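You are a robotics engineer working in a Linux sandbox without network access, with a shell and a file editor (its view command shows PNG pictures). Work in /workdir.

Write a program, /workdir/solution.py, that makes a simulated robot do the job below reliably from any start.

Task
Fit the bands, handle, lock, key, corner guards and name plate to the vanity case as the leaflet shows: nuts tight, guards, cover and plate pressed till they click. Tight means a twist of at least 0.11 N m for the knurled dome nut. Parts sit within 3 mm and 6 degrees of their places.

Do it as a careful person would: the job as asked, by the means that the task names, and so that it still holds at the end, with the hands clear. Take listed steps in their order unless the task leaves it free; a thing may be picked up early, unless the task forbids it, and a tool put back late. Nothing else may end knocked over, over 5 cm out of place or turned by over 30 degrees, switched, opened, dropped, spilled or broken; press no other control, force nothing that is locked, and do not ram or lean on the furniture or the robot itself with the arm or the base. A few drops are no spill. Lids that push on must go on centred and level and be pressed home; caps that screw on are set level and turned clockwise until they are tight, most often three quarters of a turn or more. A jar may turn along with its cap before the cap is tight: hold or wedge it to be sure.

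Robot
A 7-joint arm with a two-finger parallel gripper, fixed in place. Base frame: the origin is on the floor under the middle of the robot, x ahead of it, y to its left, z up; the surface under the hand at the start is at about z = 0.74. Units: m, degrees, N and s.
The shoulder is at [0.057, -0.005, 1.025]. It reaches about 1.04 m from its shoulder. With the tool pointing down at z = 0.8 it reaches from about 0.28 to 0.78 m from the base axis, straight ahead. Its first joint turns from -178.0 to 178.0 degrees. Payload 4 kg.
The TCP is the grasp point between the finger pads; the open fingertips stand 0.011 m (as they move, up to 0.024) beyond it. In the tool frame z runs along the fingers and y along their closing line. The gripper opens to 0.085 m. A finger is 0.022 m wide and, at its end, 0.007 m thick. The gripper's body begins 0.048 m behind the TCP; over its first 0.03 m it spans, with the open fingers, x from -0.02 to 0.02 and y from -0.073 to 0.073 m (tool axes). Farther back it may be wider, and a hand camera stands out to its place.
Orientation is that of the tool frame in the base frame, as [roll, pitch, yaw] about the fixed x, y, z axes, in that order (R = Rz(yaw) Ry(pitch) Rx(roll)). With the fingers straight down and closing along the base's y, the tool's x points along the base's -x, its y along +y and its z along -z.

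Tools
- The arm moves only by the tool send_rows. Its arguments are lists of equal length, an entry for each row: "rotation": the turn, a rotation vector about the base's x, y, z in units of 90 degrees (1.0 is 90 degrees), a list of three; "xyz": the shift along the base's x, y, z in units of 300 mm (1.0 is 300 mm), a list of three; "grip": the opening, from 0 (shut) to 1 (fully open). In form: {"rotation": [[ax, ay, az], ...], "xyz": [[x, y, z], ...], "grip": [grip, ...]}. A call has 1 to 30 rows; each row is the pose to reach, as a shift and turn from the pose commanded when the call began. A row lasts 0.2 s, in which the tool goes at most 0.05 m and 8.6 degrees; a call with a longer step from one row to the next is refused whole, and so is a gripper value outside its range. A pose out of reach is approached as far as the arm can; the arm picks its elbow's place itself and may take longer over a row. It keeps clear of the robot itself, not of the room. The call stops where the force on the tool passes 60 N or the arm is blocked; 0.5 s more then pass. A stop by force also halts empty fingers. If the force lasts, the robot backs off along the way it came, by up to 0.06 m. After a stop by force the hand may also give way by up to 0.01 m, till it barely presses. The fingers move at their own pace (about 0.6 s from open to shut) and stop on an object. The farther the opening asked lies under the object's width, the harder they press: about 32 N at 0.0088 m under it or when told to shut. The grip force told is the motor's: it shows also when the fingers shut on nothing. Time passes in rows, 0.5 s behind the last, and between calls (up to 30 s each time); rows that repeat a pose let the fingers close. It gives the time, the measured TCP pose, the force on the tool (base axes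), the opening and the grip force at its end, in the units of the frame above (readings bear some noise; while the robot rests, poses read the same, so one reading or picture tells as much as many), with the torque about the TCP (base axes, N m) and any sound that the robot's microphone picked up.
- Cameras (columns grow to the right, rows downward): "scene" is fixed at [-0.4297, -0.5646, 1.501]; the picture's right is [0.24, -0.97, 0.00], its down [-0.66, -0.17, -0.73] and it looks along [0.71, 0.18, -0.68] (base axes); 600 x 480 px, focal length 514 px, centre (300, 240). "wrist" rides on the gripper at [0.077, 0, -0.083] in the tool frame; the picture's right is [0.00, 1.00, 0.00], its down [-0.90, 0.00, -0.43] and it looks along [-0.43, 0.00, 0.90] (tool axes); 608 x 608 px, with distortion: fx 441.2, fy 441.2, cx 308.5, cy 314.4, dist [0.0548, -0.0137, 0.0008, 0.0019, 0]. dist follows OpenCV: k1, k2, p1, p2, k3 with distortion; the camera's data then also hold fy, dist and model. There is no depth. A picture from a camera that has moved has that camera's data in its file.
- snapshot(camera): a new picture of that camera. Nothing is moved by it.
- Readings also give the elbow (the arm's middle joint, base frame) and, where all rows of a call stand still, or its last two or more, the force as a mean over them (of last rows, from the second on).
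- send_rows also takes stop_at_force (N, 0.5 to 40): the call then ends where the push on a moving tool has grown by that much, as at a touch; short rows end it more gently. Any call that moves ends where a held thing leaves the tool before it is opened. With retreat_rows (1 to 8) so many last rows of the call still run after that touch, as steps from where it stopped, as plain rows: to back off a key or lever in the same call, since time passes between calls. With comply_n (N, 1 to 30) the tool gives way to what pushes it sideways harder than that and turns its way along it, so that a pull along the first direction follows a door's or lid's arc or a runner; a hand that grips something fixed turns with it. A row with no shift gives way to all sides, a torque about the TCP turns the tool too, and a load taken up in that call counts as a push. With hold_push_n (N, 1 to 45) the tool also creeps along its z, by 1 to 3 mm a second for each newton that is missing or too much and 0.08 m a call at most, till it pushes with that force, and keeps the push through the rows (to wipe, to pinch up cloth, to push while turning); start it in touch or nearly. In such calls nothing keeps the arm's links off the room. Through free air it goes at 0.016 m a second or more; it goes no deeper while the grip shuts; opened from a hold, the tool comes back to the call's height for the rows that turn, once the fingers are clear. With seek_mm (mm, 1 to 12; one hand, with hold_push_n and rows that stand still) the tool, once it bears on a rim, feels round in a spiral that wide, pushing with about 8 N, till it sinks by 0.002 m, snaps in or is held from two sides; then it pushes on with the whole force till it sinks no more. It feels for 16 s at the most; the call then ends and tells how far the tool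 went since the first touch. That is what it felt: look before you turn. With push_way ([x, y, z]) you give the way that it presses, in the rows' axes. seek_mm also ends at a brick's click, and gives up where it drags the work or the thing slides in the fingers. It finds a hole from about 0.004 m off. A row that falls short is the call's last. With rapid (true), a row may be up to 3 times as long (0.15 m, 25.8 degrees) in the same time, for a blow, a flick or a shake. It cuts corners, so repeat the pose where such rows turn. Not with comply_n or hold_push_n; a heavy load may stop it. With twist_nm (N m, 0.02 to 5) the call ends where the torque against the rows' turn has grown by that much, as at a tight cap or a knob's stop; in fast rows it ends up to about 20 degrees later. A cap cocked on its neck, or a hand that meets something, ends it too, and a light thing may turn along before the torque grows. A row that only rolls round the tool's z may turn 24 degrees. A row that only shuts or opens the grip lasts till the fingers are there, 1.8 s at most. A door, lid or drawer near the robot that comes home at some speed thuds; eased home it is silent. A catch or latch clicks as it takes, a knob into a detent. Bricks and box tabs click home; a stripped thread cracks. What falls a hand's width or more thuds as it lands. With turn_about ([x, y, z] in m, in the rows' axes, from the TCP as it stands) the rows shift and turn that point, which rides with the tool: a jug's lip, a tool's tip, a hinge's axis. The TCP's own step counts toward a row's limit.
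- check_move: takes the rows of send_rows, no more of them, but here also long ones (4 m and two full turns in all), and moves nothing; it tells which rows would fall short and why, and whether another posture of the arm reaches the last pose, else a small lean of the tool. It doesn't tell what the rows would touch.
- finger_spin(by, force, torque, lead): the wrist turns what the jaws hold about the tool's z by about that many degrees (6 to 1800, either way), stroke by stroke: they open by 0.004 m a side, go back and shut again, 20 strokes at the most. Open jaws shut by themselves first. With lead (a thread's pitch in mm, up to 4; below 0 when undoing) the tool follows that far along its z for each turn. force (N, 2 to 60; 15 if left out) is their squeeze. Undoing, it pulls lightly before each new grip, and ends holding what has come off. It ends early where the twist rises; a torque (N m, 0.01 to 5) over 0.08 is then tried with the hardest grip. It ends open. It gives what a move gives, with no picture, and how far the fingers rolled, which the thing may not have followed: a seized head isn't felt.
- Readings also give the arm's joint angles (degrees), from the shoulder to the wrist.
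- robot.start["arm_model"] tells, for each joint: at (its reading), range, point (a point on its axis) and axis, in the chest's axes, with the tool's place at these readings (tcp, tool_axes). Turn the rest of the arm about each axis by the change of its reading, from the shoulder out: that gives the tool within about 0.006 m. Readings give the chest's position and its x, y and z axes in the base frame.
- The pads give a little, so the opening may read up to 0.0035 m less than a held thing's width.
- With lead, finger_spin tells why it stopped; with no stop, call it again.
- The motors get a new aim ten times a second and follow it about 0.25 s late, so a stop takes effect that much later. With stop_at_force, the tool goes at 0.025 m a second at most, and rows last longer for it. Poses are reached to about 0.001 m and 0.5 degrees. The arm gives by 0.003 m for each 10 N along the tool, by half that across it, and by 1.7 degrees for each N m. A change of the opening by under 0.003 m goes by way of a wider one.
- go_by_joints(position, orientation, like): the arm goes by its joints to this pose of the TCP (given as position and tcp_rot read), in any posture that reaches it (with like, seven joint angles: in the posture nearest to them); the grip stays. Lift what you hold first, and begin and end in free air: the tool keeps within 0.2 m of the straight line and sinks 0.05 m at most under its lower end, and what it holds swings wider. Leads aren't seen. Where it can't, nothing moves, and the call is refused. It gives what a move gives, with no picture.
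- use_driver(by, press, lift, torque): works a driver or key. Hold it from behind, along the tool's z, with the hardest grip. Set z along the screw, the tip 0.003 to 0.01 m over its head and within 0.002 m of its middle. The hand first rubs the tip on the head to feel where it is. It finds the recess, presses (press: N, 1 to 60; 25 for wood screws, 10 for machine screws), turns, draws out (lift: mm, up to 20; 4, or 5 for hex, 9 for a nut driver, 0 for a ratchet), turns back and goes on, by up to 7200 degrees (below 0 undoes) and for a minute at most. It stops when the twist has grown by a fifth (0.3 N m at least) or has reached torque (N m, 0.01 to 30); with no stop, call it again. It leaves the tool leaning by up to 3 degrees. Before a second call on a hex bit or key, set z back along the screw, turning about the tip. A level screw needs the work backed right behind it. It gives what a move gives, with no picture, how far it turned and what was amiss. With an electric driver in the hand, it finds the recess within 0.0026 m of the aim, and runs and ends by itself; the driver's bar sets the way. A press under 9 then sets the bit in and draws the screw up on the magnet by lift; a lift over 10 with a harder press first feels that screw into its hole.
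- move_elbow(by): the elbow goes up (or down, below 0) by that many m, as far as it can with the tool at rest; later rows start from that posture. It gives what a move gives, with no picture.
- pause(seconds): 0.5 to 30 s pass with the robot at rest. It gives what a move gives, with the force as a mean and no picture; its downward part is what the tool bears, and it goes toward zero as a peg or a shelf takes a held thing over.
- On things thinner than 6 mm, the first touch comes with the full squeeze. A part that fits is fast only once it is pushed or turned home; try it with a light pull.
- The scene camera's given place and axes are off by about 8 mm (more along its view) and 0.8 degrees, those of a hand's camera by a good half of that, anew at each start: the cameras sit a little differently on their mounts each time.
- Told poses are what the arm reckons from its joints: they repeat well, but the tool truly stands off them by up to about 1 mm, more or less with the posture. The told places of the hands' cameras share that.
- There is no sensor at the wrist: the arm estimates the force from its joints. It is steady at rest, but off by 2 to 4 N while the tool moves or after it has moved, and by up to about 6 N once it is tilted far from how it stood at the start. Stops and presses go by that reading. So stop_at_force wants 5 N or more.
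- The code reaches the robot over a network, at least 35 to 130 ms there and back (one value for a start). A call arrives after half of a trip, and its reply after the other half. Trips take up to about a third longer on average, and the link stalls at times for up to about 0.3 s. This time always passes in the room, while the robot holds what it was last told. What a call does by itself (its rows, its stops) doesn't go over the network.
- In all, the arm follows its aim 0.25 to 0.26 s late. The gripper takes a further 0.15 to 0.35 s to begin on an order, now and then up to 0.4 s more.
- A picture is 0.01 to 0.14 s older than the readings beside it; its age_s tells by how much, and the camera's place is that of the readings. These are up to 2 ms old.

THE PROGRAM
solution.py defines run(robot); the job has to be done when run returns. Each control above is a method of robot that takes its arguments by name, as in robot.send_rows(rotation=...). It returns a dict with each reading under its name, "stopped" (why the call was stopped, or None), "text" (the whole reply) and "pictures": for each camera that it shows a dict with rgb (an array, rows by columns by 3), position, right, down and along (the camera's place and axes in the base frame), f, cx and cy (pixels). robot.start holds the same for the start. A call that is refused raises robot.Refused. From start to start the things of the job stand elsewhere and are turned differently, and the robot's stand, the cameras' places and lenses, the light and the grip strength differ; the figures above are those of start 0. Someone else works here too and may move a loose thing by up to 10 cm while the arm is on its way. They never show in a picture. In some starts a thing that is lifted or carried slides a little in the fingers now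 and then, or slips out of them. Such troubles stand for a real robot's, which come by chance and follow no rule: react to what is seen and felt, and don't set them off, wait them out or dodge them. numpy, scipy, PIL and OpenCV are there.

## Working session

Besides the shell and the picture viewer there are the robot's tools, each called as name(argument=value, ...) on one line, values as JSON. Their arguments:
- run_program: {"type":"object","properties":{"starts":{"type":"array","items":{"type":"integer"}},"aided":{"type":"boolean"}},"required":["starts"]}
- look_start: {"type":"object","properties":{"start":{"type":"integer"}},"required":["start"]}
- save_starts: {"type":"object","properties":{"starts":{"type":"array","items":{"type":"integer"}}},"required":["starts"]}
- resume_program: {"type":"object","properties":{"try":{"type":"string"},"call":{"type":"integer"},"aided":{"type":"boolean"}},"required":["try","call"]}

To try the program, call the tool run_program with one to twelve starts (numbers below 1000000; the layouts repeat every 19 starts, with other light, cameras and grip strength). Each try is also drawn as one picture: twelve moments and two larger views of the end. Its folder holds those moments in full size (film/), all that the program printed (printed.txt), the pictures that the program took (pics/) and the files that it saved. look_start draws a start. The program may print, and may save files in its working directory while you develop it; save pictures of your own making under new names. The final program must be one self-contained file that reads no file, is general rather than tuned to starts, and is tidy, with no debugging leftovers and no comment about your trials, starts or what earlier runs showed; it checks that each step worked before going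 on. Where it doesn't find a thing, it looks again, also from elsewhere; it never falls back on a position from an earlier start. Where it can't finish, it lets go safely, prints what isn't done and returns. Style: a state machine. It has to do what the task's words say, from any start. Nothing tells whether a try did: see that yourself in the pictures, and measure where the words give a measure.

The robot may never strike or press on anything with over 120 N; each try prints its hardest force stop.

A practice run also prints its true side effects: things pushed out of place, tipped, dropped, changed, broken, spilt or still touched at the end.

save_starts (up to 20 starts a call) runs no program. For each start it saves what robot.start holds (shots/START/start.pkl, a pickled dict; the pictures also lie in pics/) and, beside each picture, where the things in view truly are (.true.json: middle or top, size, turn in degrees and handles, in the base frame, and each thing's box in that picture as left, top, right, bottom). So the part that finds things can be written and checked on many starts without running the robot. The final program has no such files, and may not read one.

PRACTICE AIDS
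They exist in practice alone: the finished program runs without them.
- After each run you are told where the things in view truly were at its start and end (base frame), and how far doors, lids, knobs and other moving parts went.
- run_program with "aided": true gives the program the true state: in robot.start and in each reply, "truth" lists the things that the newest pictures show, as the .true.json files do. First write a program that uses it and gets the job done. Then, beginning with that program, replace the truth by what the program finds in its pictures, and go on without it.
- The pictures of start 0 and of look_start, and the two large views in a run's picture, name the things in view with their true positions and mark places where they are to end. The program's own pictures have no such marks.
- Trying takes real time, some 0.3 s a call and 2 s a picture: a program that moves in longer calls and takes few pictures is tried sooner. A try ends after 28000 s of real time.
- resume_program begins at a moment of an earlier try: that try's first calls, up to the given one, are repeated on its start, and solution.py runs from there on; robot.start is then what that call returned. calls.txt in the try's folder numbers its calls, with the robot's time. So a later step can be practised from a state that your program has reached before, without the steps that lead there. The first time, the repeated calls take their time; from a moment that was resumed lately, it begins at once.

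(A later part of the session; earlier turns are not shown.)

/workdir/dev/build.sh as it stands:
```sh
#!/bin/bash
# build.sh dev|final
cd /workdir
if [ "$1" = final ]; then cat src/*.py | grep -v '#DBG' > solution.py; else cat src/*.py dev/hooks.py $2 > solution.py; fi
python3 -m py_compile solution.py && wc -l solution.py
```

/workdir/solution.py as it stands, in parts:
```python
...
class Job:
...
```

```bash
cd /workdir && cat src/d_view.py; cat dev/resume.py dev/replay.py dev/shots.py dev/sub.py
```

```text
# ---------------------------------------------------------------- pictures

class View:
    """One picture with the pose of its camera."""

    def __init__(self, picture):
        axes = np.c_[picture["right"], picture["down"], picture["along"]]
        self.camera = pose(Rotation.from_matrix(axes).as_matrix(), picture["position"])
        self.tool, self.fingers = None, []
        self.focal = np.array([picture["f"], picture.get("fy", picture["f"])])
        self.centre = np.array([picture["cx"], picture["cy"]]) - 0.5
        self.lens = np.array(picture.get("dist", np.zeros(5)), float)
        self.rgb = np.ascontiguousarray(picture["rgb"], np.uint8)
        self.whole = np.pad(np.ones(np.subtract(self.rgb.shape[:2], (8, 6)), np.uint8), ((5, 3), (3, 3)))
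        self.open = self.whole.copy()
        self.screens = []
        lab = cv2.cvtColor(self.rgb.astype(np.float32) / 255, cv2.COLOR_RGB2Lab)
        self.colour = np.dstack([cv2.GaussianBlur(lab[..., 0], (0, 0), 0.7),
                                 cv2.GaussianBlur(lab[..., 1:], (0, 0), 0.9) * np.float32([1.7, 1])])
        self.cast = np.zeros(2)
        self._edge_maps, self._materials = {}, {}

    @property
    def eye(self):
        return self.camera[:3, 3]

    def pixels(self, points):
        """Where points given in the camera's frame show."""
        xy = np.clip(points[..., :2] / np.maximum(points[..., 2:], 1e-3), -1.5, 1.5)
        x, y = xy[..., 0], xy[..., 1]
        k1, k2, p1, p2, k3 = self.lens
        r = x * x + y * y
        scale = 1 + r * (k1 + r * (k2 + r * k3))
        return np.stack([x * scale + 2 * p1 * x * y + p2 * (r + 2 * x * x),
                         y * scale + p1 * (r + 2 * y * y) + 2 * p2 * x * y], -1) * self.focal + self.centre

    def project(self, points):
        return self.pixels(apply(inv(self.camera), points))

    def rays(self, pixels):
        flat = (np.asarray(pixels, float).reshape(-1, 1, 2) - self.centre) / self.focal
        xy = cv2.undistortPoints(flat, np.eye(3), self.lens).reshape(-1, 2)
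        rays = unit(np.c_[xy, np.ones(len(xy))]) @ self.camera[:3, :3].T
        return rays.reshape(*np.shape(pixels)[:-1], 3)

    def on_level(self, pixels, z):
        rays = self.rays(pixels)
        return self.eye + rays * (z - self.eye[2]) / np.minimum(rays[..., 2:], -1e-3)

    def cover_of(self, solids):
        """The mask of the pixels that convex solids cover."""
        mask = np.zeros_like(self.whole)
        for corners in solids:
            cv2.fillConvexPoly(mask, cv2.convexHull(np.round(self.project(corners)).astype(np.int32)), 1)
        return mask

    def blank(self, solids):
        self.open = self.open & (1 - cv2.dilate(self.cover_of(solids), np.ones((9, 9), np.uint8)))

    def screened(self, screens):
        """The same picture, in which these solids hide what is behind them."""
        view = copy.copy(self)
        view.screens = screens
        return view

    def among_fingers(self, screens):
        """The same picture, for a thing in the hand."""
        view = self.screened(screens + [planes_of(corners) for corners in self.fingers])
        view.open, view._edge_maps = self.whole, {}
        return view

    def traced(self, mask):
        """The same picture, with no edges but those of a mask."""
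        view = copy.copy(self)
        view.colour, view._edge_maps = np.dstack([cv2.GaussianBlur(np.float32(20 * mask), (0, 0), 1)] * 3), {}
        return view

    def tints(self):
        """For each pixel the logarithms of red over green, of green over blue, and of green."""
        red, green, blue = cv2.split(np.log(cv2.GaussianBlur(self.rgb.astype(np.float32), (0, 0), 0.8) + 8))
        return np.array([red - green - self.cast[0], green - blue - self.cast[1], green], np.float32)

    def balance(self, cast):
        self.cast, self._materials = cast, {}

    def material(self, name):
        """The mask of the pixels that have the colour of a material."""
        if not self._materials:
            red, yellow, light = self.tints()
            warm = (red > 0.08) & (yellow > 0.25) & (yellow - red < 0.4) & (red - yellow < 0.1)
            green = np.uint8((red < -0.09) & (yellow > 0.07) & (yellow < 0.4) & (light > 3.6))
            _, labels, stats, _ = cv2.connectedComponentsWithStats(green)
            expanse = cv2.dilate(green & (stats[labels, 4] > 0.03 * green.size), np.ones((5, 5), np.uint8))
            self._materials.update(
                table=green & (red > -0.3) & (light > 4.2), red=np.uint8(red - yellow > 0.27), wood=np.uint8(warm),
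                paper=np.uint8((np.abs(red) < 0.08) & (np.abs(yellow - 0.07) < 0.09) & (light > 4.7)),
                print=cv2.morphologyEx(np.uint8(red > -0.09), cv2.MORPH_CLOSE, np.ones((7, 7))),
                brass=self._patches(yellow - np.maximum(red, 0) > 0.42),
                leather=self._patches(warm & (red > 0.28)),
                dark=self._patches((yellow < 0.04) & (red < 0.08) & (light < 4.9)),
                steel=self._patches((red < 0.14) & (yellow < 0.28) & (yellow > 0) & (light > 4.3) & (expanse == 0)))
        return self._materials[name]

    def _patches(self, mask):
        """The mask with its specks left out and its holes filled."""
        mask = cv2.morphologyEx(np.uint8(mask), cv2.MORPH_CLOSE, np.ones((3, 3))) & self.open
        outlines, _ = cv2.findContours(mask, cv2.RETR_EXTERNAL, cv2.CHAIN_APPROX_SIMPLE)
        small = [line for line in outlines if cv2.contourArea(line) < 0.06 * mask.size]
        return cv2.morphologyEx(cv2.drawContours(mask, small, -1, 1, -1), cv2.MORPH_OPEN, np.ones((5, 5)))

    def shows(self, pixels, mask=None):
        rows, columns = self.open.shape
        u = np.clip(np.round(pixels[..., 0]).astype(int), 0, columns - 1)
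        v = np.clip(np.round(pixels[..., 1]).astype(int), 0, rows - 1)
        return (self.open if mask is None else mask)[v, u] > 0

    def outline(self, shape, T):
        """The edge samples of a thing at T that show: indices, pixels, normals, weights (px)."""
        seen, weight = shape.edges_from(apply(inv(T), self.eye))
        points = apply(T, shape.point[seen])
        pixels = self.project(points)
        along = self.project(points + shape.along[seen] @ T[:3, :3].T) - pixels
        keep = self.shows(pixels)
        for planes in self.screens:
            keep &= ~shadowed(planes, points, self.eye, 0.0)
        weight = weight * np.linalg.norm(along, axis=1)
        return seen[keep], pixels[keep], unit(along[keep, ::-1] * (1, -1)), weight[keep]

    def edges_near(self, pixels, normals, bright, reach):
        """For each sample the likeliest edge across it: its offset (px) and how clear it is (0 to 1)."""
        step = 0.5 if reach < 6 else 1.0
        lag = round(1 / step)
        offsets = np.arange(-reach - 3, reach + 3.01, step)
        grid = pixels[:, None] + offsets[:, None] * normals[:, None]
        sideways = (normals[:, ::-1] * (1, -1))[:, None]
        profile = sum(cv2.remap(self.colour, (grid + k * sideways).astype(np.float32), None, cv2.INTER_CUBIC,
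                                borderMode=cv2.BORDER_REPLICATE) for k in (-1.5, 0, 1.5)) / 3
        strength = np.linalg.norm(np.roll(profile, -lag, 1) - np.roll(profile, lag, 1), axis=2)
        pale = profile[..., 0] - 0.3 * profile[..., 1]
        flanks = np.roll(pale, 3 * lag, 1), np.roll(pale, -3 * lag, 1)
        ridge = (pale - sum(flanks) / 2) * (pale > np.maximum(*flanks) + 0.5)
        strength = np.where(bright[:, None], np.maximum(2 * ridge, 0), strength)
        before, after = np.roll(strength, 1, 1), np.roll(strength, -1, 1)
        clear = strength ** 2 / (strength ** 2 + FAINT_EDGE ** 2)
        peak = (strength >= before) & (strength > after) & (np.abs(offsets) <= reach)
        liking = peak * clear * strength ** 0.25 * np.exp(-(offsets / reach) ** 2)
        pick = np.arange(len(pixels)), liking.argmax(axis=1)
        bend = np.minimum(before[pick] + after[pick] - 2 * strength[pick], -1e-6)
        between_steps = np.clip((before[pick] - after[pick]) / (2 * bend), -0.5, 0.5)
        return offsets[pick[1]] + step * between_steps, clear[pick] * peak[pick]

    def edge_maps(self, slack):
        """For each of several directions, how near every pixel is to an edge facing that way."""
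        if slack not in self._edge_maps:
            gx = cv2.Sobel(self.colour, cv2.CV_32F, 1, 0, scale=0.25)
            gy = cv2.Sobel(self.colour, cv2.CV_32F, 0, 1, scale=0.25)
            xx, yy, xy = (cv2.GaussianBlur(g.sum(axis=2), (0, 0), 0.8) for g in (gx * gx, gy * gy, gx * gy))
            power = np.hypot(xx - yy, 2 * xy)
            clear = self.open * power / (power + FAINT_EDGE ** 2)
            facing = np.arctan2(2 * xy, xx - yy)
            disc = cv2.getStructuringElement(cv2.MORPH_ELLIPSE, (2 * (slack // 2) + 1,) * 2)
            maps = []
            for k in range(DIRECTIONS):
                agree = np.maximum(np.cos(facing - 2 * np.pi * k / DIRECTIONS), 0) ** 3
                spread = cv2.dilate((clear * agree).astype(np.float32), disc)
                maps.append(cv2.GaussianBlur(spread, (0, 0), slack / 2))
            self._edge_maps[slack] = np.uint8(255 * np.array(maps))
        return self._edge_maps[slack]


FAINT_EDGE = 4.0
DIRECTIONS = 12


# ---------------------------------------------------------------- fitting shapes to pictures

@dataclass
class Fit:
    pose: np.ndarray
    score: float = 0.0      # the share of the outline that lies on edges
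    length: float = 0.0     # the length of outline that shows (px)
    doubt: np.ndarray = None    # the covariance of the step that led to the pose


def leeway(across, up, tilt, spin):
    """How far a pose may be off: mm across and up, degrees of tilt and of spin."""
    return np.r_[across * MM, across * MM, up * MM, np.radians([tilt, tilt, spin])]


def agreement(shape, views, T, within=1.2):
    """The share of the outline of a thing at T that lies on edges, and that outline's length."""
    on_edge = length = 0.0
    for view in views:
        seen, pixels, normals, weight = view.outline(shape, T)
        if len(seen):
            offset, clear = view.edges_near(pixels, normals, shape.bright[seen], 3)
            on_edge += np.sum(weight * clear * np.exp(-0.5 * (offset / within) ** 2))
            length += weight.sum()
    return on_edge / max(length, 1.0), length


def nearness(shape, view, T):
    """A rough measure of how near the outline of a thing at T is to edges that run its way."""
    _, pixels, normals, weight = view.outline(shape, T)
    u, v = np.round(pixels).astype(int).T
    ways = np.round(np.arctan2(normals[:, 1], normals[:, 0]) / np.pi * DIRECTIONS).astype(int) % DIRECTIONS
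    return weight @ view.edge_maps(7)[ways, v, u] / (weight.sum() + 30)


def fit(shape, views, guess, sigma, reaches=(8, 5, 3, 2), axes=None, start=None):
    """Slide a thing from a guessed pose until its outline lies on the edges in the pictures.

    sigma is the leeway of the guess, taken in the frame axes (at first the base's, through the thing).
    """
    axes = shift(*apply(guess, shape.middle)) if axes is None else axes
    local = inv(axes) @ guess
    step = np.zeros(6)
    if start is not None:
        away = inv(axes) @ start @ inv(local)
        step = np.r_[away[:3, 3], rotvec(away)]
    prior = np.diag(1 / np.square(sigma))
    normal_matrix = prior
    for reach in reaches:
        here = axes @ nudge(step)
        rows = []
        for view in views:
            seen, pixels, normals, weight = view.outline(shape, here @ local)
            if len(seen) < 4:
                continue
            offset, clear = view.edges_near(pixels, normals, shape.bright[seen], reach)
            points = apply(local, shape.point[seen])
            slopes = [np.sum((view.project(apply(axes @ nudge(step + d), points)) - pixels) * normals, 1) / 1e-5
                      for d in np.eye(6) * 1e-5]
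            rows.append(np.c_[np.transpose(slopes), offset, weight * clear])
        if not rows:
            break
        table = np.vstack(rows)
        slopes, offset, weight = table[:, :6], table[:, 6], table[:, 7] * EDGE_WORTH
        change = np.zeros(6)
        for scale in (1.0, 0.6, 0.4, 0.3, 0.3):
            trust = weight / (1 + ((offset - slopes @ change) / (scale * reach)) ** 2) ** 1.5
            normal_matrix = slopes.T @ (slopes * trust[:, None]) + prior
            change = np.linalg.solve(normal_matrix, slopes.T @ (trust * offset) - prior @ step)
        step = step + change
    T = axes @ nudge(step) @ local
    return Fit(T, *agreement(shape, views, T), np.linalg.inv(normal_matrix))


EDGE_WORTH = 0.5


def search(shape, view, guesses, radius, slack=3, count=3):
    """Shift each guessed pose sideways by up to radius (m); give the few that lie best on edges."""
    maps = view.edge_maps(slack)
    found = []
    for T in guesses:
        seen, pixels, normals, weight = view.outline(shape, T)
        if len(seen) < 8:
            continue
        middle = apply(T, shape.middle)
        span = int(radius * view.focal[0] / np.linalg.norm(middle - view.eye)) + 1
        even = np.searchsorted(np.cumsum(weight), (np.arange(90) + 0.5) / 90 * weight.sum())
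        ways = np.round(np.arctan2(normals[even, 1], normals[even, 0]) / np.pi * DIRECTIONS).astype(int)
        total = np.zeros((2 * span + 1, 2 * span + 1), np.float32)
        for (u, v), way in zip(np.round(pixels[even]).astype(int) - span, ways % DIRECTIONS):
            patch = maps[way, max(v, 0):v + 2 * span + 1, max(u, 0):u + 2 * span + 1]
            top, left = max(-v, 0), max(-u, 0)
            total[top:top + patch.shape[0], left:left + patch.shape[1]] += patch
        _, best, _, place = cv2.minMaxLoc(total)
        there = view.on_level(view.project(middle) + place - span, middle[2])
        found.append((best / 90 / 255, moved(T, there - middle)))
    chosen = []
    for score, T in sorted(found, key=lambda item: -item[0]):
        if all(d > 0.3 * shape.radius or a > 20 for d, a in (gap(T, other.pose) for other in chosen)):
            chosen.append(Fit(T, score))
        if len(chosen) == count:
            break
    return chosen


"resume.py run call extra.py : solution.py that restores the job state and runs experiment(job) of extra.py"
import pickle,sys,base64,zlib,os
run,n,extra=sys.argv[1],int(sys.argv[2]),sys.argv[3]
S=[x for x in pickle.load(open(f'/workdir/runs/{run}/states.pkl','rb')) if x[0]<=n][-1]; print('state',S[:2])
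open('/tmp/extra.py','w').write('_STATE=%r\n'%base64.b64encode(zlib.compress(S[2])).decode()+'''
def _restore(robot):
    import io, base64, zlib
    class U(pickle.Unpickler):
        def persistent_load(s, k): return None if k == "-" else eval(k)
    d = U(io.BytesIO(zlib.decompress(base64.b64decode(_STATE)))).load(); memo = {}
    def build(x):
        if id(x) in memo: return memo[id(x)]
        if isinstance(x, dict) and "__c" in x:
            o = memo[id(x)] = Job(robot) if x["__c"] == "Job" else Arm(robot) if x["__c"] == "Arm" else Table(np.eye(4)) if x["__c"] == "Table" else object.__new__(globals()[x["__c"]])
            o.__dict__.update({k: build(v) for k, v in x.items() if k != "__c"}); return o
        if isinstance(x, (list, tuple)): o = memo[id(x)] = type(x)(map(build, x)); return o
        return x
    job = build(d); job.views = []; a = job.arm; a.robot = robot; a.note(robot.start); return job
def run(robot):
    _LOG["f"] = open("log.txt", "w"); spy = _Spy(robot)
    try: experiment(_restore(spy))
    except Exception: dbg(traceback.format_exc()); print(traceback.format_exc()[-400:])
    pickle.dump(spy.calls, open("calls.pkl", "wb")); pickle.dump(_LOG.get("ims", []), open("shots.pkl", "wb")); pickle.dump(_LOG.get("states", []), open("states.pkl", "wb"))
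'''+open(extra).read())
os.system('/workdir/dev/build.sh dev /tmp/extra.py')
"replay(run, upto) -> Job after the recorded calls; pictures come from the run's pics/"
from lib import *
import lib, sys
class End(BaseException): pass
def calls_of(run):
    C=pickle.load(open(f'/workdir/runs/{run}/calls.pkl','rb')); files=[f for f in sorted(glob.glob(f'/workdir/runs/{run}/pics/*.png'),key=lambda f:int(os.path.basename(f).split('_')[0])) if '/000_' not in f]
    for c,f in zip([c for c in C if c[0]=='snapshot'],files): c[2]['file']=f
    return C
def withpic(c):
    r=dict(c[2]); cam=c[1]['camera']; r['pictures']={cam:dict(r['pictures'][cam],rgb=np.array(Image.open(r['file']).convert('RGB')))}; return r
class Fake:
    class Refused(Exception): pass
    def __init__(s,run,upto=10**9): s.C=calls_of(run); s.start=s.C[0][2]; s.i=0; s.n=0; s.upto=upto
    def __getattr__(s,name):
        def call(**kw):
            s.i+=1
            if s.i>=len(s.C) or s.n>=s.upto: raise End()
            c=s.C[s.i]
            if c[0]!=name: print('diverged at',s.n,name,c[0]); raise End()
            if isinstance(c[2],str): raise s.Refused(c[2])
            s.n+=1; lib._LOG['n']=s.n
            return withpic(c) if name=='snapshot' else c[2]
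        return call
class Unp(pickle.Unpickler):
    def persistent_load(s,k): return None if k=='-' else eval(k,vars(lib))
def state(run,n):
    "the job as it stood at the last change of state at or before call n; job.V(k) is the view taken as call k"
    import io
    S=[x for x in pickle.load(open(f'/workdir/runs/{run}/states.pkl','rb')) if x[0]<=n][-1]; d=Unp(io.BytesIO(S[2])).load(); memo={}
    def build(x):
        if id(x) in memo: return memo[id(x)]
        if isinstance(x,dict) and '__c' in x:
            o=memo[id(x)]=object.__new__(getattr(lib,x['__c'])); o.__dict__.update({k:build(v) for k,v in x.items() if k!='__c'}); return o
        if isinstance(x,(list,tuple)): o=memo[id(x)]=type(x)(map(build,x)); return o
        return x
    job=build(d); C=[c for c in calls_of(run) if not isinstance(c[2],str)]
    def V(k):
        class R:
            start=[c[2] for c in C[:k] if 'position' in c[2]][-1]
            def snapshot(s,camera): return withpic(C[k])
        a=Arm(R()); a.camera_error=job.arm.camera_error; v=a.look(); v.balance(job.cast); return v
    job.V=V; job.C=C; job.shots=[k for k,c in enumerate(C) if c[0]=='snapshot' and c[1]['camera']=='wrist']; job.at=S[:2]; lib._LOG['print']=True
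    return job
"shots.py run tag|all first last [scale]"
from util import *
import sys
S=[s for r in sys.argv[1].split(',') for s in pickle.load(open(f'runs/{r}/shots.pkl','rb'))]; a,b=map(int,sys.argv[3:5]); k=float(sys.argv[5]) if len(sys.argv)>5 else .6
grid([cv2.imdecode(i,1) for n,t,i in S if a<=n<=b and sys.argv[2] in(t,'all')],cols=int(1550/500/k),scale=k)
def sub(f,a,b,n=1):
    f='/workdir/src/'+f if '/' not in f else f
    s=open(f).read(); assert s.count(a)>=1,(f,a); open(f,'w').write(s.replace(a,b) if n==0 else s.replace(a,b,n))
def between(f,a,b,new):
    "replace from the start of a up to (not including) b"
    f='/workdir/src/'+f if '/' not in f else f
    s=open(f).read(); i=s.index(a); j=s.index(b,i+1) if b else len(s); open(f,'w').write(s[:i]+new+s[j:])
```

```bash
cd /workdir && cat > dev/x_lock.py <<'E'
_init = Job.__init__
def _new(self, robot):
    _init(self, robot); self.todo = self.todo[-4:]
Job.__init__ = _new
E
dev/build.sh dev dev/x_lock.py && python3 -m pyflakes solution.py 2>/dev/null | head -20
```

```text
2025 solution.py
```

run_program(starts=[0,6,3], aided=true)

```text
start 0: the program ran to its end; ended at 269 s after 158 calls; force stops 0; side effects: none; picture: runs/018_start0/film.png
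truly, at the start (base frame, m): red vanity case middle [0.362, -0.481, 0.794], turned 133.0 degrees; tan leather band middle [0.578, -0.041, 0.76], turned -134.0 degrees; tan leather band middle [0.536, -0.084, 0.76], turned -134.0 degrees; tan leather handle middle [0.523, -0.237, 0.776], turned -94.0 degrees; brass handle bridge middle [0.408, -0.174, 0.755], turned 136.0 degrees; brass handle bridge middle [0.541, -0.404, 0.746], turned -10.0 degrees; steel lock barrel middle [0.184, -0.348, 0.75], turned 37.0 degrees; small case key middle [0.035, -0.657, 0.767], turned -135.0 degrees; steel handle saddle middle [0.638, -0.175, 0.762], turned -134.0 degrees; steel handle saddle middle [0.676, -0.135, 0.762], turned -134.0 degrees; brass corner guard middle [0.062, -0.728, 0.758], turned 48.0 degrees; brass corner guard middle [0.045, -0.56, 0.758], turned -107.0 degrees; knurled dome nut middle [0.225, -0.315, 0.748], turned -155.0 degrees; knurled dome nut middle [0.335, -0.631, 0.748], turned -154.0 degrees; knurled dome nut middle [0.268, -0.81, 0.748], turned -62.0 degrees; knurled dome nut middle [0.219, -0.504, 0.748], turned 176.0 degrees
truly, at the end (base frame, m): red vanity case middle [0.362, -0.481, 0.794], turned 133.0 degrees; tan leather band middle [0.578, -0.041, 0.76], turned -134.0 degrees; tan leather band middle [0.536, -0.084, 0.76], turned -134.0 degrees; tan leather handle middle [0.523, -0.237, 0.776], turned -94.0 degrees; brass handle bridge middle [0.408, -0.174, 0.755], turned 136.0 degrees; brass handle bridge middle [0.541, -0.404, 0.746], turned -10.0 degrees; steel lock barrel middle [0.404, -0.443, 0.835], turned 133.0 degrees; small case key middle [0.403, -0.444, 0.853], turned -47.0 degrees; steel handle saddle middle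 [0.638, -0.175, 0.762], turned -134.0 degrees; steel handle saddle middle [0.676, -0.135, 0.762], turned -134.0 degrees; brass corner guard middle [0.063, -0.728, 0.758], turned 48.0 degrees; brass corner guard middle [0.045, -0.561, 0.758], turned -107.0 degrees; knurled dome nut middle [0.225, -0.315, 0.748], turned -155.0 degrees; knurled dome nut middle [0.335, -0.631, 0.748], turned -154.0 degrees; knurled dome nut middle [0.268, -0.81, 0.748], turned -62.0 degrees; knurled dome nut middle [0.219, -0.504, 0.748], turned 176.0 degrees

start 6: the program ran to its end; ended at 310 s after 184 calls; force stops 0; side effects: none; picture: runs/018_start6/film.png
truly, at the start (base frame, m): red vanity case middle [0.36, -0.283, 0.794], turned -91.0 degrees; tan leather band middle [0.631, 0.012, 0.76], turned -135.0 degrees; tan leather band middle [0.589, -0.03, 0.76], turned -135.0 degrees; tan leather handle middle [0.524, -0.092, 0.782], turned -45.0 degrees; brass handle bridge middle [0.537, -0.48, 0.746], turned 150.0 degrees; brass handle bridge middle [0.791, -0.018, 0.746], turned 161.0 degrees; steel lock barrel middle [0.26, -0.474, 0.759], turned -99.0 degrees; small case key middle [0.105, -0.586, 0.767], turned -135.0 degrees; steel handle saddle middle [0.689, -0.123, 0.762], turned -135.0 degrees; steel handle saddle middle [0.728, -0.084, 0.762], turned -135.0 degrees; brass corner guard middle [0.475, -0.45, 0.749], turned 176.0 degrees; brass corner guard middle [0.05, -0.588, 0.758], turned 29.0 degrees; knurled dome nut middle [0.433, -0.62, 0.748], turned -32.0 degrees; knurled dome nut middle [0.122, -0.317, 0.748], turned -44.0 degrees; knurled dome nut middle [0.046, -0.719, 0.748], turned -128.0 degrees; knurled dome nut middle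 [0.373, -0.801, 0.748], turned 101.0 degrees
truly, at the end (base frame, m): red vanity case middle [0.36, -0.283, 0.794], turned -91.0 degrees; tan leather band middle [0.589, -0.03, 0.76], turned -135.0 degrees; tan leather handle middle [0.524, -0.092, 0.782], turned -45.0 degrees; brass handle bridge middle [0.537, -0.48, 0.746], turned 150.0 degrees; steel lock barrel middle [0.304, -0.283, 0.835], turned -91.0 degrees; small case key middle [0.305, -0.283, 0.853], turned -91.0 degrees; steel handle saddle middle [0.689, -0.123, 0.762], turned -135.0 degrees; steel handle saddle middle [0.728, -0.084, 0.762], turned -135.0 degrees; brass corner guard middle [0.475, -0.45, 0.749], turned 176.0 degrees; brass corner guard middle [0.05, -0.588, 0.758], turned 29.0 degrees; knurled dome nut middle [0.433, -0.62, 0.748], turned -32.0 degrees; knurled dome nut middle [0.122, -0.317, 0.748], turned -44.0 degrees; knurled dome nut middle [0.046, -0.719, 0.748], turned -128.0 degrees; knurled dome nut middle [0.373, -0.801, 0.748], turned 101.0 degrees; name plate middle [0.414, -0.284, 0.829], turned 89.0 degrees; brass corner guard middle [0.017, -0.451, 0.752], turned 179.0 degrees

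start 3: the program ran to its end; ended at 359 s after 228 calls; force stops 0; side effects: none; picture: runs/018_start3/film.png
truly, at the start (base frame, m): red vanity case middle [0.524, 0.002, 0.794], turned 10.0 degrees; tan leather band middle [0.387, 0.405, 0.76], turned -91.0 degrees; tan leather band middle [0.386, 0.345, 0.76], turned -91.0 degrees; tan leather handle middle [0.645, 0.259, 0.764], turned 77.0 degrees; brass handle bridge middle [0.458, 0.199, 0.76], turned -101.0 degrees; brass handle bridge middle [0.258, 0.199, 0.746], turned -175.0 degrees; steel lock barrel middle [0.382, -0.33, 0.759], turned -98.0 degrees; small case key middle [0.439, -0.34, 0.767], turned -90.0 degrees; steel handle saddle middle [0.522, 0.348, 0.762], turned -91.0 degrees; steel handle saddle middle [0.523, 0.403, 0.762], turned -91.0 degrees; brass corner guard middle [0.287, -0.231, 0.753], turned 128.0 degrees; brass corner guard middle [0.283, -0.026, 0.749], turned 144.0 degrees; knurled dome nut middle [0.325, -0.433, 0.748], turned -6.0 degrees; knurled dome nut middle [0.705, -0.191, 0.748], turned -74.0 degrees; knurled dome nut middle [0.527, -0.368, 0.757], turned 28.0 degrees; knurled dome nut middle [0.642, -0.163, 0.748], turned 146.0 degrees
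truly, at the end (base frame, m): red vanity case middle [0.524, 0.002, 0.794], turned 10.0 degrees; tan leather band middle [0.387, 0.405, 0.76], turned -91.0 degrees; tan leather band middle [0.386, 0.345, 0.76], turned -91.0 degrees; tan leather handle middle [0.645, 0.259, 0.764], turned 77.0 degrees; brass handle bridge middle [0.458, 0.199, 0.76], turned -101.0 degrees; brass handle bridge middle [0.258, 0.199, 0.746], turned -175.0 degrees; steel lock barrel middle [0.533, -0.053, 0.835], turned 10.0 degrees; small case key middle [0.534, -0.052, 0.853], turned 10.0 degrees; steel handle saddle middle [0.522, 0.348, 0.762], turned -91.0 degrees; steel handle saddle middle [0.523, 0.403, 0.762], turned -91.0 degrees; brass corner guard middle [0.287, -0.231, 0.753], turned 128.0 degrees; brass corner guard middle [0.283, -0.026, 0.749], turned 144.0 degrees; knurled dome nut middle [0.325, -0.433, 0.748], turned -6.0 degrees; knurled dome nut middle [0.705, -0.191, 0.748], turned -74.0 degrees; knurled dome nut middle [0.527, -0.368, 0.757], turned 28.0 degrees; knurled dome nut middle [0.642, -0.163, 0.748], turned 146.0 degrees
```

```bash
cd /workdir; for s in 0 6 3; do echo "--- $s"; grep -E "SETBACK|SLID|SOUGHT|PUSHED|PRESSED|lowered|seated|fitted|holder|heard|Trace|cpu| grasp [a-z]" runs/018_start$s/log.txt | cut -c1-200; done
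```

```text
--- 0
38 92s grasp lock barrel 18.500 [-0.0 0.0 35.1 y-90.0 t180.0] 30.500 0.588 [0.00 -56.00 0.00 | 0.0 0.0 0.0] [403.5 -443.2 824.9 y133.1 t0.1]
53 115s lowered lock barrel [0.10 -0.03 0.09 | -0.1 -0.1 -0.1] 0 stopped in row 9: th
54 115s seated [0.10 -0.15 0.02 | -0.6 -0.1 -0.1]
57 118s fitted lock barrel Fit(0.79 268 [403.9 -443.2 825.1 y133.0 t0.1]) [-0.30 -0.23 0.04 | 0.1 0.0 -0.1]
62 127s SETBACK INSPECT name plate the name plate is not where it was
72 141s grasp name plate 24 [0.0 0.0 24.8 y-180.0 t180.0] 36.000 0.000 [0.00 54.00 0.00 | 0.0 0.0 0.0] [323.2 -518.3 825.0 y133.1 t0.0]
87 167s    . send_rows 6 {'stop_at_force': 6} w24.1 F [ 0.7 -1.2 -0.2] Mz -0.090 z849.9 q -71,48,-17,71,15,62,5 in row 6: the force on the tool changed by as much as was aske heard=snap
87 167s lowered name plate [-0.19 -0.64 0.07 | 0.1 0.4 -0.2] 1 stopped in row 6: th
90 170s fitted name plate Fit(0.77 725 [323.4 -518.4 824.8 y132.8 t0.6]) [-0.16 -0.15 -0.15 | 0.0 0.5 -0.4]
95 178s grasp lock cover 31 [0.0 0.0 26.3 y-180.0 t180.0] 43.000 0.348 [0.00 -56.00 0.00 | 0.0 0.0 0.0] [403.5 -443.2 825.0 y133.1 t0.1]
111 204s    . send_rows 14 {'stop_at_force': 6} w31.4 F [ 2.2 -1.9 -0.1] Mz 0.030 z851.0 q -52,43,0,79,0,56,5 in row 14: the force on the tool changed by as much as was ask heard=snap
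111 204s lowered lock cover [0.31 0.10 -0.28 | -0.2 -0.2 -0.0] 1 stopped in row 14: t
114 206s fitted lock cover Fit(0.87 621 [403.7 -443.2 824.8 y133.4 t0.3]) [-0.19 0.01 0.26 | -0.0 -0.3 0.3]
119 214s SETBACK INSPECT key the key is not where it was
129 227s grasp key 2.200 [0.0 0.0 46.0 y0.0 t180.0] 14.200 0.000 [0.00 -56.00 9.00 | 0.0 0.0 0.0] [403.6 -443.0 833.6 y-46.8 t0.2]
140 247s holder Fit(0.60 201 [403.7 -443.2 824.5 y133.0 t0.1]) [-0.16 0.07 -0.00 | 0.0 0.0 -0.1]
142 248s holder Fit(0.49 193 [403.6 -443.3 824.8 y132.3 t0.1]) [-0.26 0.27 -0.00 | -0.0 -0.0 -0.7]
144 250s holder Fit(0.50 171 [403.9 -443.2 824.7 y132.9 t0.1]) [-0.26 0.05 -0.00 | 0.0 -0.0 -0.1]
146 254s lowered key [0.28 0.62 0.45 | 0.0 0.1 0.1] 0 stopped in row 10: t
147 254s seated [0.18 0.65 0.44 | -0.0 0.2 0.1]
150 256s fitted key Fit(0.54 197 [403.7 -443.8 833.9 y-45.1 t0.1]) [0.57 -0.31 -0.05 | 0.0 -0.0 1.8]
157 268s fitted lock barrel Fit(0.70 302 [404.2 -443.3 824.8 y133.4 t0.1]) [-0.37 -0.52 -0.26 | -0.0 0.0 0.2]
157 268s fitted name plate Fit(0.91 1132 [323.5 -518.7 824.7 y132.7 t0.4]) [-0.15 0.00 -0.29 | -0.3 0.1 -0.4]
157 268s fitted lock cover Fit(0.89 938 [403.8 -443.3 825.1 y133.3 t0.2]) [-0.11 -0.15 0.01 | -0.0 0.1 0.2]
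157 268s fitted key Fit(0.58 421 [404.5 -443.9 834.1 y-46.7 t0.0]) [1.08 0.27 0.08 | -0.0 0.0 0.1]
158 269s cpu 76.462
--- 6
38 96s grasp lock barrel 12.500 [0.0 0.0 35.2 y-180.0 t180.0] 24.500 0.000 [0.00 -56.00 0.00 | 0.0 0.0 0.0] [303.3 -282.9 825.2 y89.3 t0.2]
55 126s lowered lock barrel [0.45 -0.10 -0.08 | -0.2 -0.3 -0.0] 0 stopped in row 9: th
56 126s seated [0.16 -0.01 0.32 | -0.2 -0.4 0.0]
59 129s fitted lock barrel Fit(0.61 273 [303.1 -282.5 825.4 y89.9 t0.3]) [0.01 0.13 0.05 | 0.0 -0.1 0.5]
64 135s grasp name plate 24 [0.0 0.0 24.8 y0.0 t180.0] 36.000 0.000 [0.00 54.00 0.00 | 0.0 0.0 0.0] [413.2 -283.7 824.9 y-90.6 t0.3]
78 167s SLID name plate
82 171s    . send_rows 5 {'stop_at_force': 6} w24.0 F [ 2.3  0.2 -3.1] Mz 0.100 z851.4 q -37,32,2,100,-2,46,-49 in row 5: the force on the tool changed by as much as was aske heard=snap
82 171s lowered name plate [-0.02 0.35 0.38 | 0.1 0.1 0.1] 1 stopped in row 5: th
85 173s fitted name plate Fit(0.87 705 [413.6 -284.4 825.3 y-90.4 t0.4]) [0.37 0.09 0.56 | 0.1 -0.4 0.2]
93 186s grasp lock cover 31 [0.0 0.0 26.3 y-180.0 t180.0] 43.000 0.000 [0.00 -56.00 0.00 | 0.0 0.0 0.0] [303.5 -282.8 825.1 y89.3 t0.2]
107 208s    . send_rows 15 {'stop_at_force': 6} w31.3 F [-0.2  1.1  0.6] Mz 0.180 z850.8 q -46,24,2,117,0,36,-42 in row 15: the force on the tool changed by as much as was ask heard=snap
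107 208s lowered lock cover [0.44 -0.31 -1.19 | 0.2 -0.2 -0.2] 1 stopped in row 15: t
110 210s fitted lock cover Fit(0.88 611 [303.3 -283.1 826.2 y89.0 t0.2]) [-0.60 0.00 0.83 | -0.1 -0.2 -0.4]
117 220s SETBACK INSPECT key the key is not where it was
149 266s SETBACK INSPECT key the key is not where it was
159 279s grasp key 2.200 [0.0 0.0 46.0 y-180.0 t180.0] 14.200 0.005 [0.00 -56.00 9.00 | 0.0 0.0 0.0] [303.3 -282.5 834.3 y89.4 t0.2]
168 292s holder Fit(0.82 200 [303.2 -282.4 825.5 y89.2 t0.2]) [0.12 0.29 -0.00 | -0.0 -0.0 -0.1]
170 294s holder Fit(0.69 169 [303.4 -282.7 825.5 y89.4 t0.2]) [-0.12 0.25 -0.00 | -0.0 -0.0 0.0]
172 298s lowered key [0.19 0.38 0.07 | 0.2 0.0 0.1] 0 stopped in row 10: t
173 298s seated [0.14 0.38 0.07 | 0.1 -0.1 0.1]
176 301s fitted key Fit(0.56 144 [303.8 -281.5 834.3 y85.5 t0.1]) [1.10 -0.40 -0.05 | -0.1 -0.0 -3.9]
183 308s fitted lock barrel Fit(0.81 279 [302.8 -283.5 825.0 y89.1 t0.3]) [-0.32 0.45 -0.26 | 0.0 0.0 -0.2]
183 308s fitted name plate Fit(0.88 1200 [413.3 -284.4 824.4 y-90.2 t0.3]) [-0.14 0.07 -0.45 | -0.0 -0.1 0.5]
183 308s fitted lock cover Fit(0.93 714 [303.2 -283.1 824.6 y89.0 t0.3]) [0.10 0.03 -0.61 | 0.1 -0.0 -0.3]
183 308s fitted key Fit(0.76 395 [304.7 -284.2 834.2 y89.8 t0.6]) [-1.00 -1.46 -0.05 | 0.4 -0.0 0.5]
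184 310s cpu 80.580
--- 3
60 125s grasp lock barrel 12.500 [0.0 0.0 35.2 y-180.0 t180.0] 24.500 0.000 [0.00 -56.00 0.00 | 0.0 0.0 0.0] [532.5 -53.2 825.3 y-170.3 t0.1]
74 145s lowered lock barrel [-0.32 0.43 0.60 | 0.1 -0.0 -0.0] 0 stopped in row 9: th
75 145s SLID lock barrel
75 145s seated [-0.07 0.50 0.38 | 0.1 -0.2 0.0]
78 148s fitted lock barrel Fit(0.56 267 [533.4 -53.5 825.2 y-170.3 t0.1]) [-0.46 0.34 -0.11 | -0.0 0.1 -0.0]
83 155s grasp name plate 24 [0.0 0.0 24.8 y0.0 t180.0] 36.000 0.000 [0.00 54.00 0.00 | 0.0 0.0 0.0] [514.34 55.23 825.43 | 0.1 0.1 9.7]
99 183s SLID name plate
103 188s lowered name plate [0.42 0.01 -0.25 | -0.1 -0.3 -0.1] 0 stopped in row 5: th
104 188s seated [0.42 0.00 -0.28 | -0.1 -0.3 -0.1]
106 190s PUSHED 10 -1.264 0
108 192s PUSHED 18 -1.463 0
114 201s PRESSED 15 [0.98 -0.50 -5.71 | 0.1 -0.1 0.0] 0
116 203s PRESSED 25 [1.68 -0.49 -5.77 | -0.1 -0.0 -0.1] 0
118 205s PRESSED 35 [2.27 -0.39 -5.83 | -0.1 0.2 -0.1] 0
119 206s SETBACK PRESS name plate the name plate has not clicked
126 214s grasp name plate 24 [0.0 0.0 24.8 y0.0 t180.0] 36.000 0.008 [0.00 54.00 0.00 | 0.0 0.0 0.0] [514.08 54.94 827.42 | 0.1 0.1 9.6]
135 224s SETBACK ALIGN name plate the name plate is not in the fingers
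136 224s SETBACK ALIGN name plate the name plate is not in the fingers
137 224s SETBACK ALIGN name plate the name plate is not in the fingers
138 225s SETBACK SET_ASIDE name plate the part has slipped out of the fingers
149 242s grasp name plate 24 [0.0 0.0 26.1 y0.0 t180.0] 36.000 0.444 [0.00 54.00 0.00 | 0.0 0.0 0.0] [514.08 54.94 827.42 | 0.1 0.1 9.6]
162 257s    . send_rows 5 {'stop_at_force': 6} w24.1 F [-0.2 -0.1  0.1] Mz 0.130 z851.5 q 1,33,-7,99,5,47,-2 in row 5: the force on the tool changed by as much as was aske heard=snap
162 257s lowered name plate [0.18 -0.19 -0.21 | -0.1 -0.1 0.1] 1 stopped in row 5: th
165 260s fitted name plate Fit(0.80 665 [514.12 55.08 824.74 | 0.0 -0.3 9.7]) [-0.07 -0.04 -0.39 | 0.1 -0.5 0.0]
172 269s grasp lock cover 43 [-0.0 -5.5 24.9 y-90.0 t144.0] 55.000 3.570 [0.00 -56.00 0.00 | 0.0 0.0 0.0] [532.65 -53.31 825.29 | -0.1 0.1 9.7]
189 297s    . send_rows 14 {'stop_at_force': 6} w42.8 F [-0.5 -0.1  0.3] Mz 0.100 z850.4 q -25,48,0,81,-29,74,-40 in row 14: the force on the tool changed by as much as was ask heard=snap
189 297s lowered lock cover [-0.03 -0.27 0.38 | -0.1 0.1 0.3] 1 stopped in row 14: t
192 299s fitted lock cover Fit(0.88 517 [532.83 -53.17 825.82 | -0.5 0.0 9.9]) [-0.06 -0.21 0.19 | -0.6 -0.0 0.2]
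197 306s grasp key 2.200 [0.0 0.0 46.0 y0.0 t180.0] 14.200 0.010 [0.00 -56.00 9.00 | 0.0 0.0 0.0] [532.88 -52.96 834.63 | 0.1 0.1 9.7]
206 319s holder Fit(0.61 207 [533.1 -53.2 825.4 y-170.4 t0.1]) [-0.37 0.29 0.00 | -0.0 0.0 -0.1]
208 321s holder Fit(0.43 188 [533.5 -53.2 825.5 y-170.2 t0.1]) [-0.57 0.19 0.00 | -0.0 -0.0 0.1]
210 324s lowered key [-0.19 -0.03 8.22 | -0.1 -0.0 0.2] 0 stopped in row 6: th
212 342s SOUGHT key [0.35 0.90 -1.18 | -0.1 -0.2 -0.3] 0 
213 342s seated [-0.88 0.83 -1.12 | -0.2 1.2 -0.4]
216 345s fitted key Fit(0.41 186 [532.79 -52.98 834.52 | 0.1 0.2 15.7]) [0.27 0.10 -0.03 | 0.1 0.0 6.0]
221 350s fitted key Fit(0.73 386 [533.12 -52.01 834.75 | -0.3 0.0 9.8]) [0.47 1.18 0.18 | -0.3 0.0 0.1]
227 358s fitted lock barrel Fit(0.60 339 [532.4 -52.7 825.2 y-170.4 t0.1]) [0.07 -0.22 -0.34 | 0.0 0.0 -0.1]
227 358s fitted name plate Fit(0.73 1518 [514.31 55.31 826.04 | 0.1 -0.1 9.6]) [0.17 -0.23 0.39 | 0.0 -0.2 -0.0]
227 358s fitted lock cover Fit(0.81 1119 [532.66 -52.91 825.88 | -0.5 0.1 9.9]) [0.12 0.00 0.38 | -0.5 0.1 0.3]
227 358s fitted key Fit(0.80 427 [533.13 -51.45 834.90 | -0.1 0.1 10.0]) [0.81 1.38 0.39 | -0.2 0.0 0.3]
228 359s cpu 71.498
```

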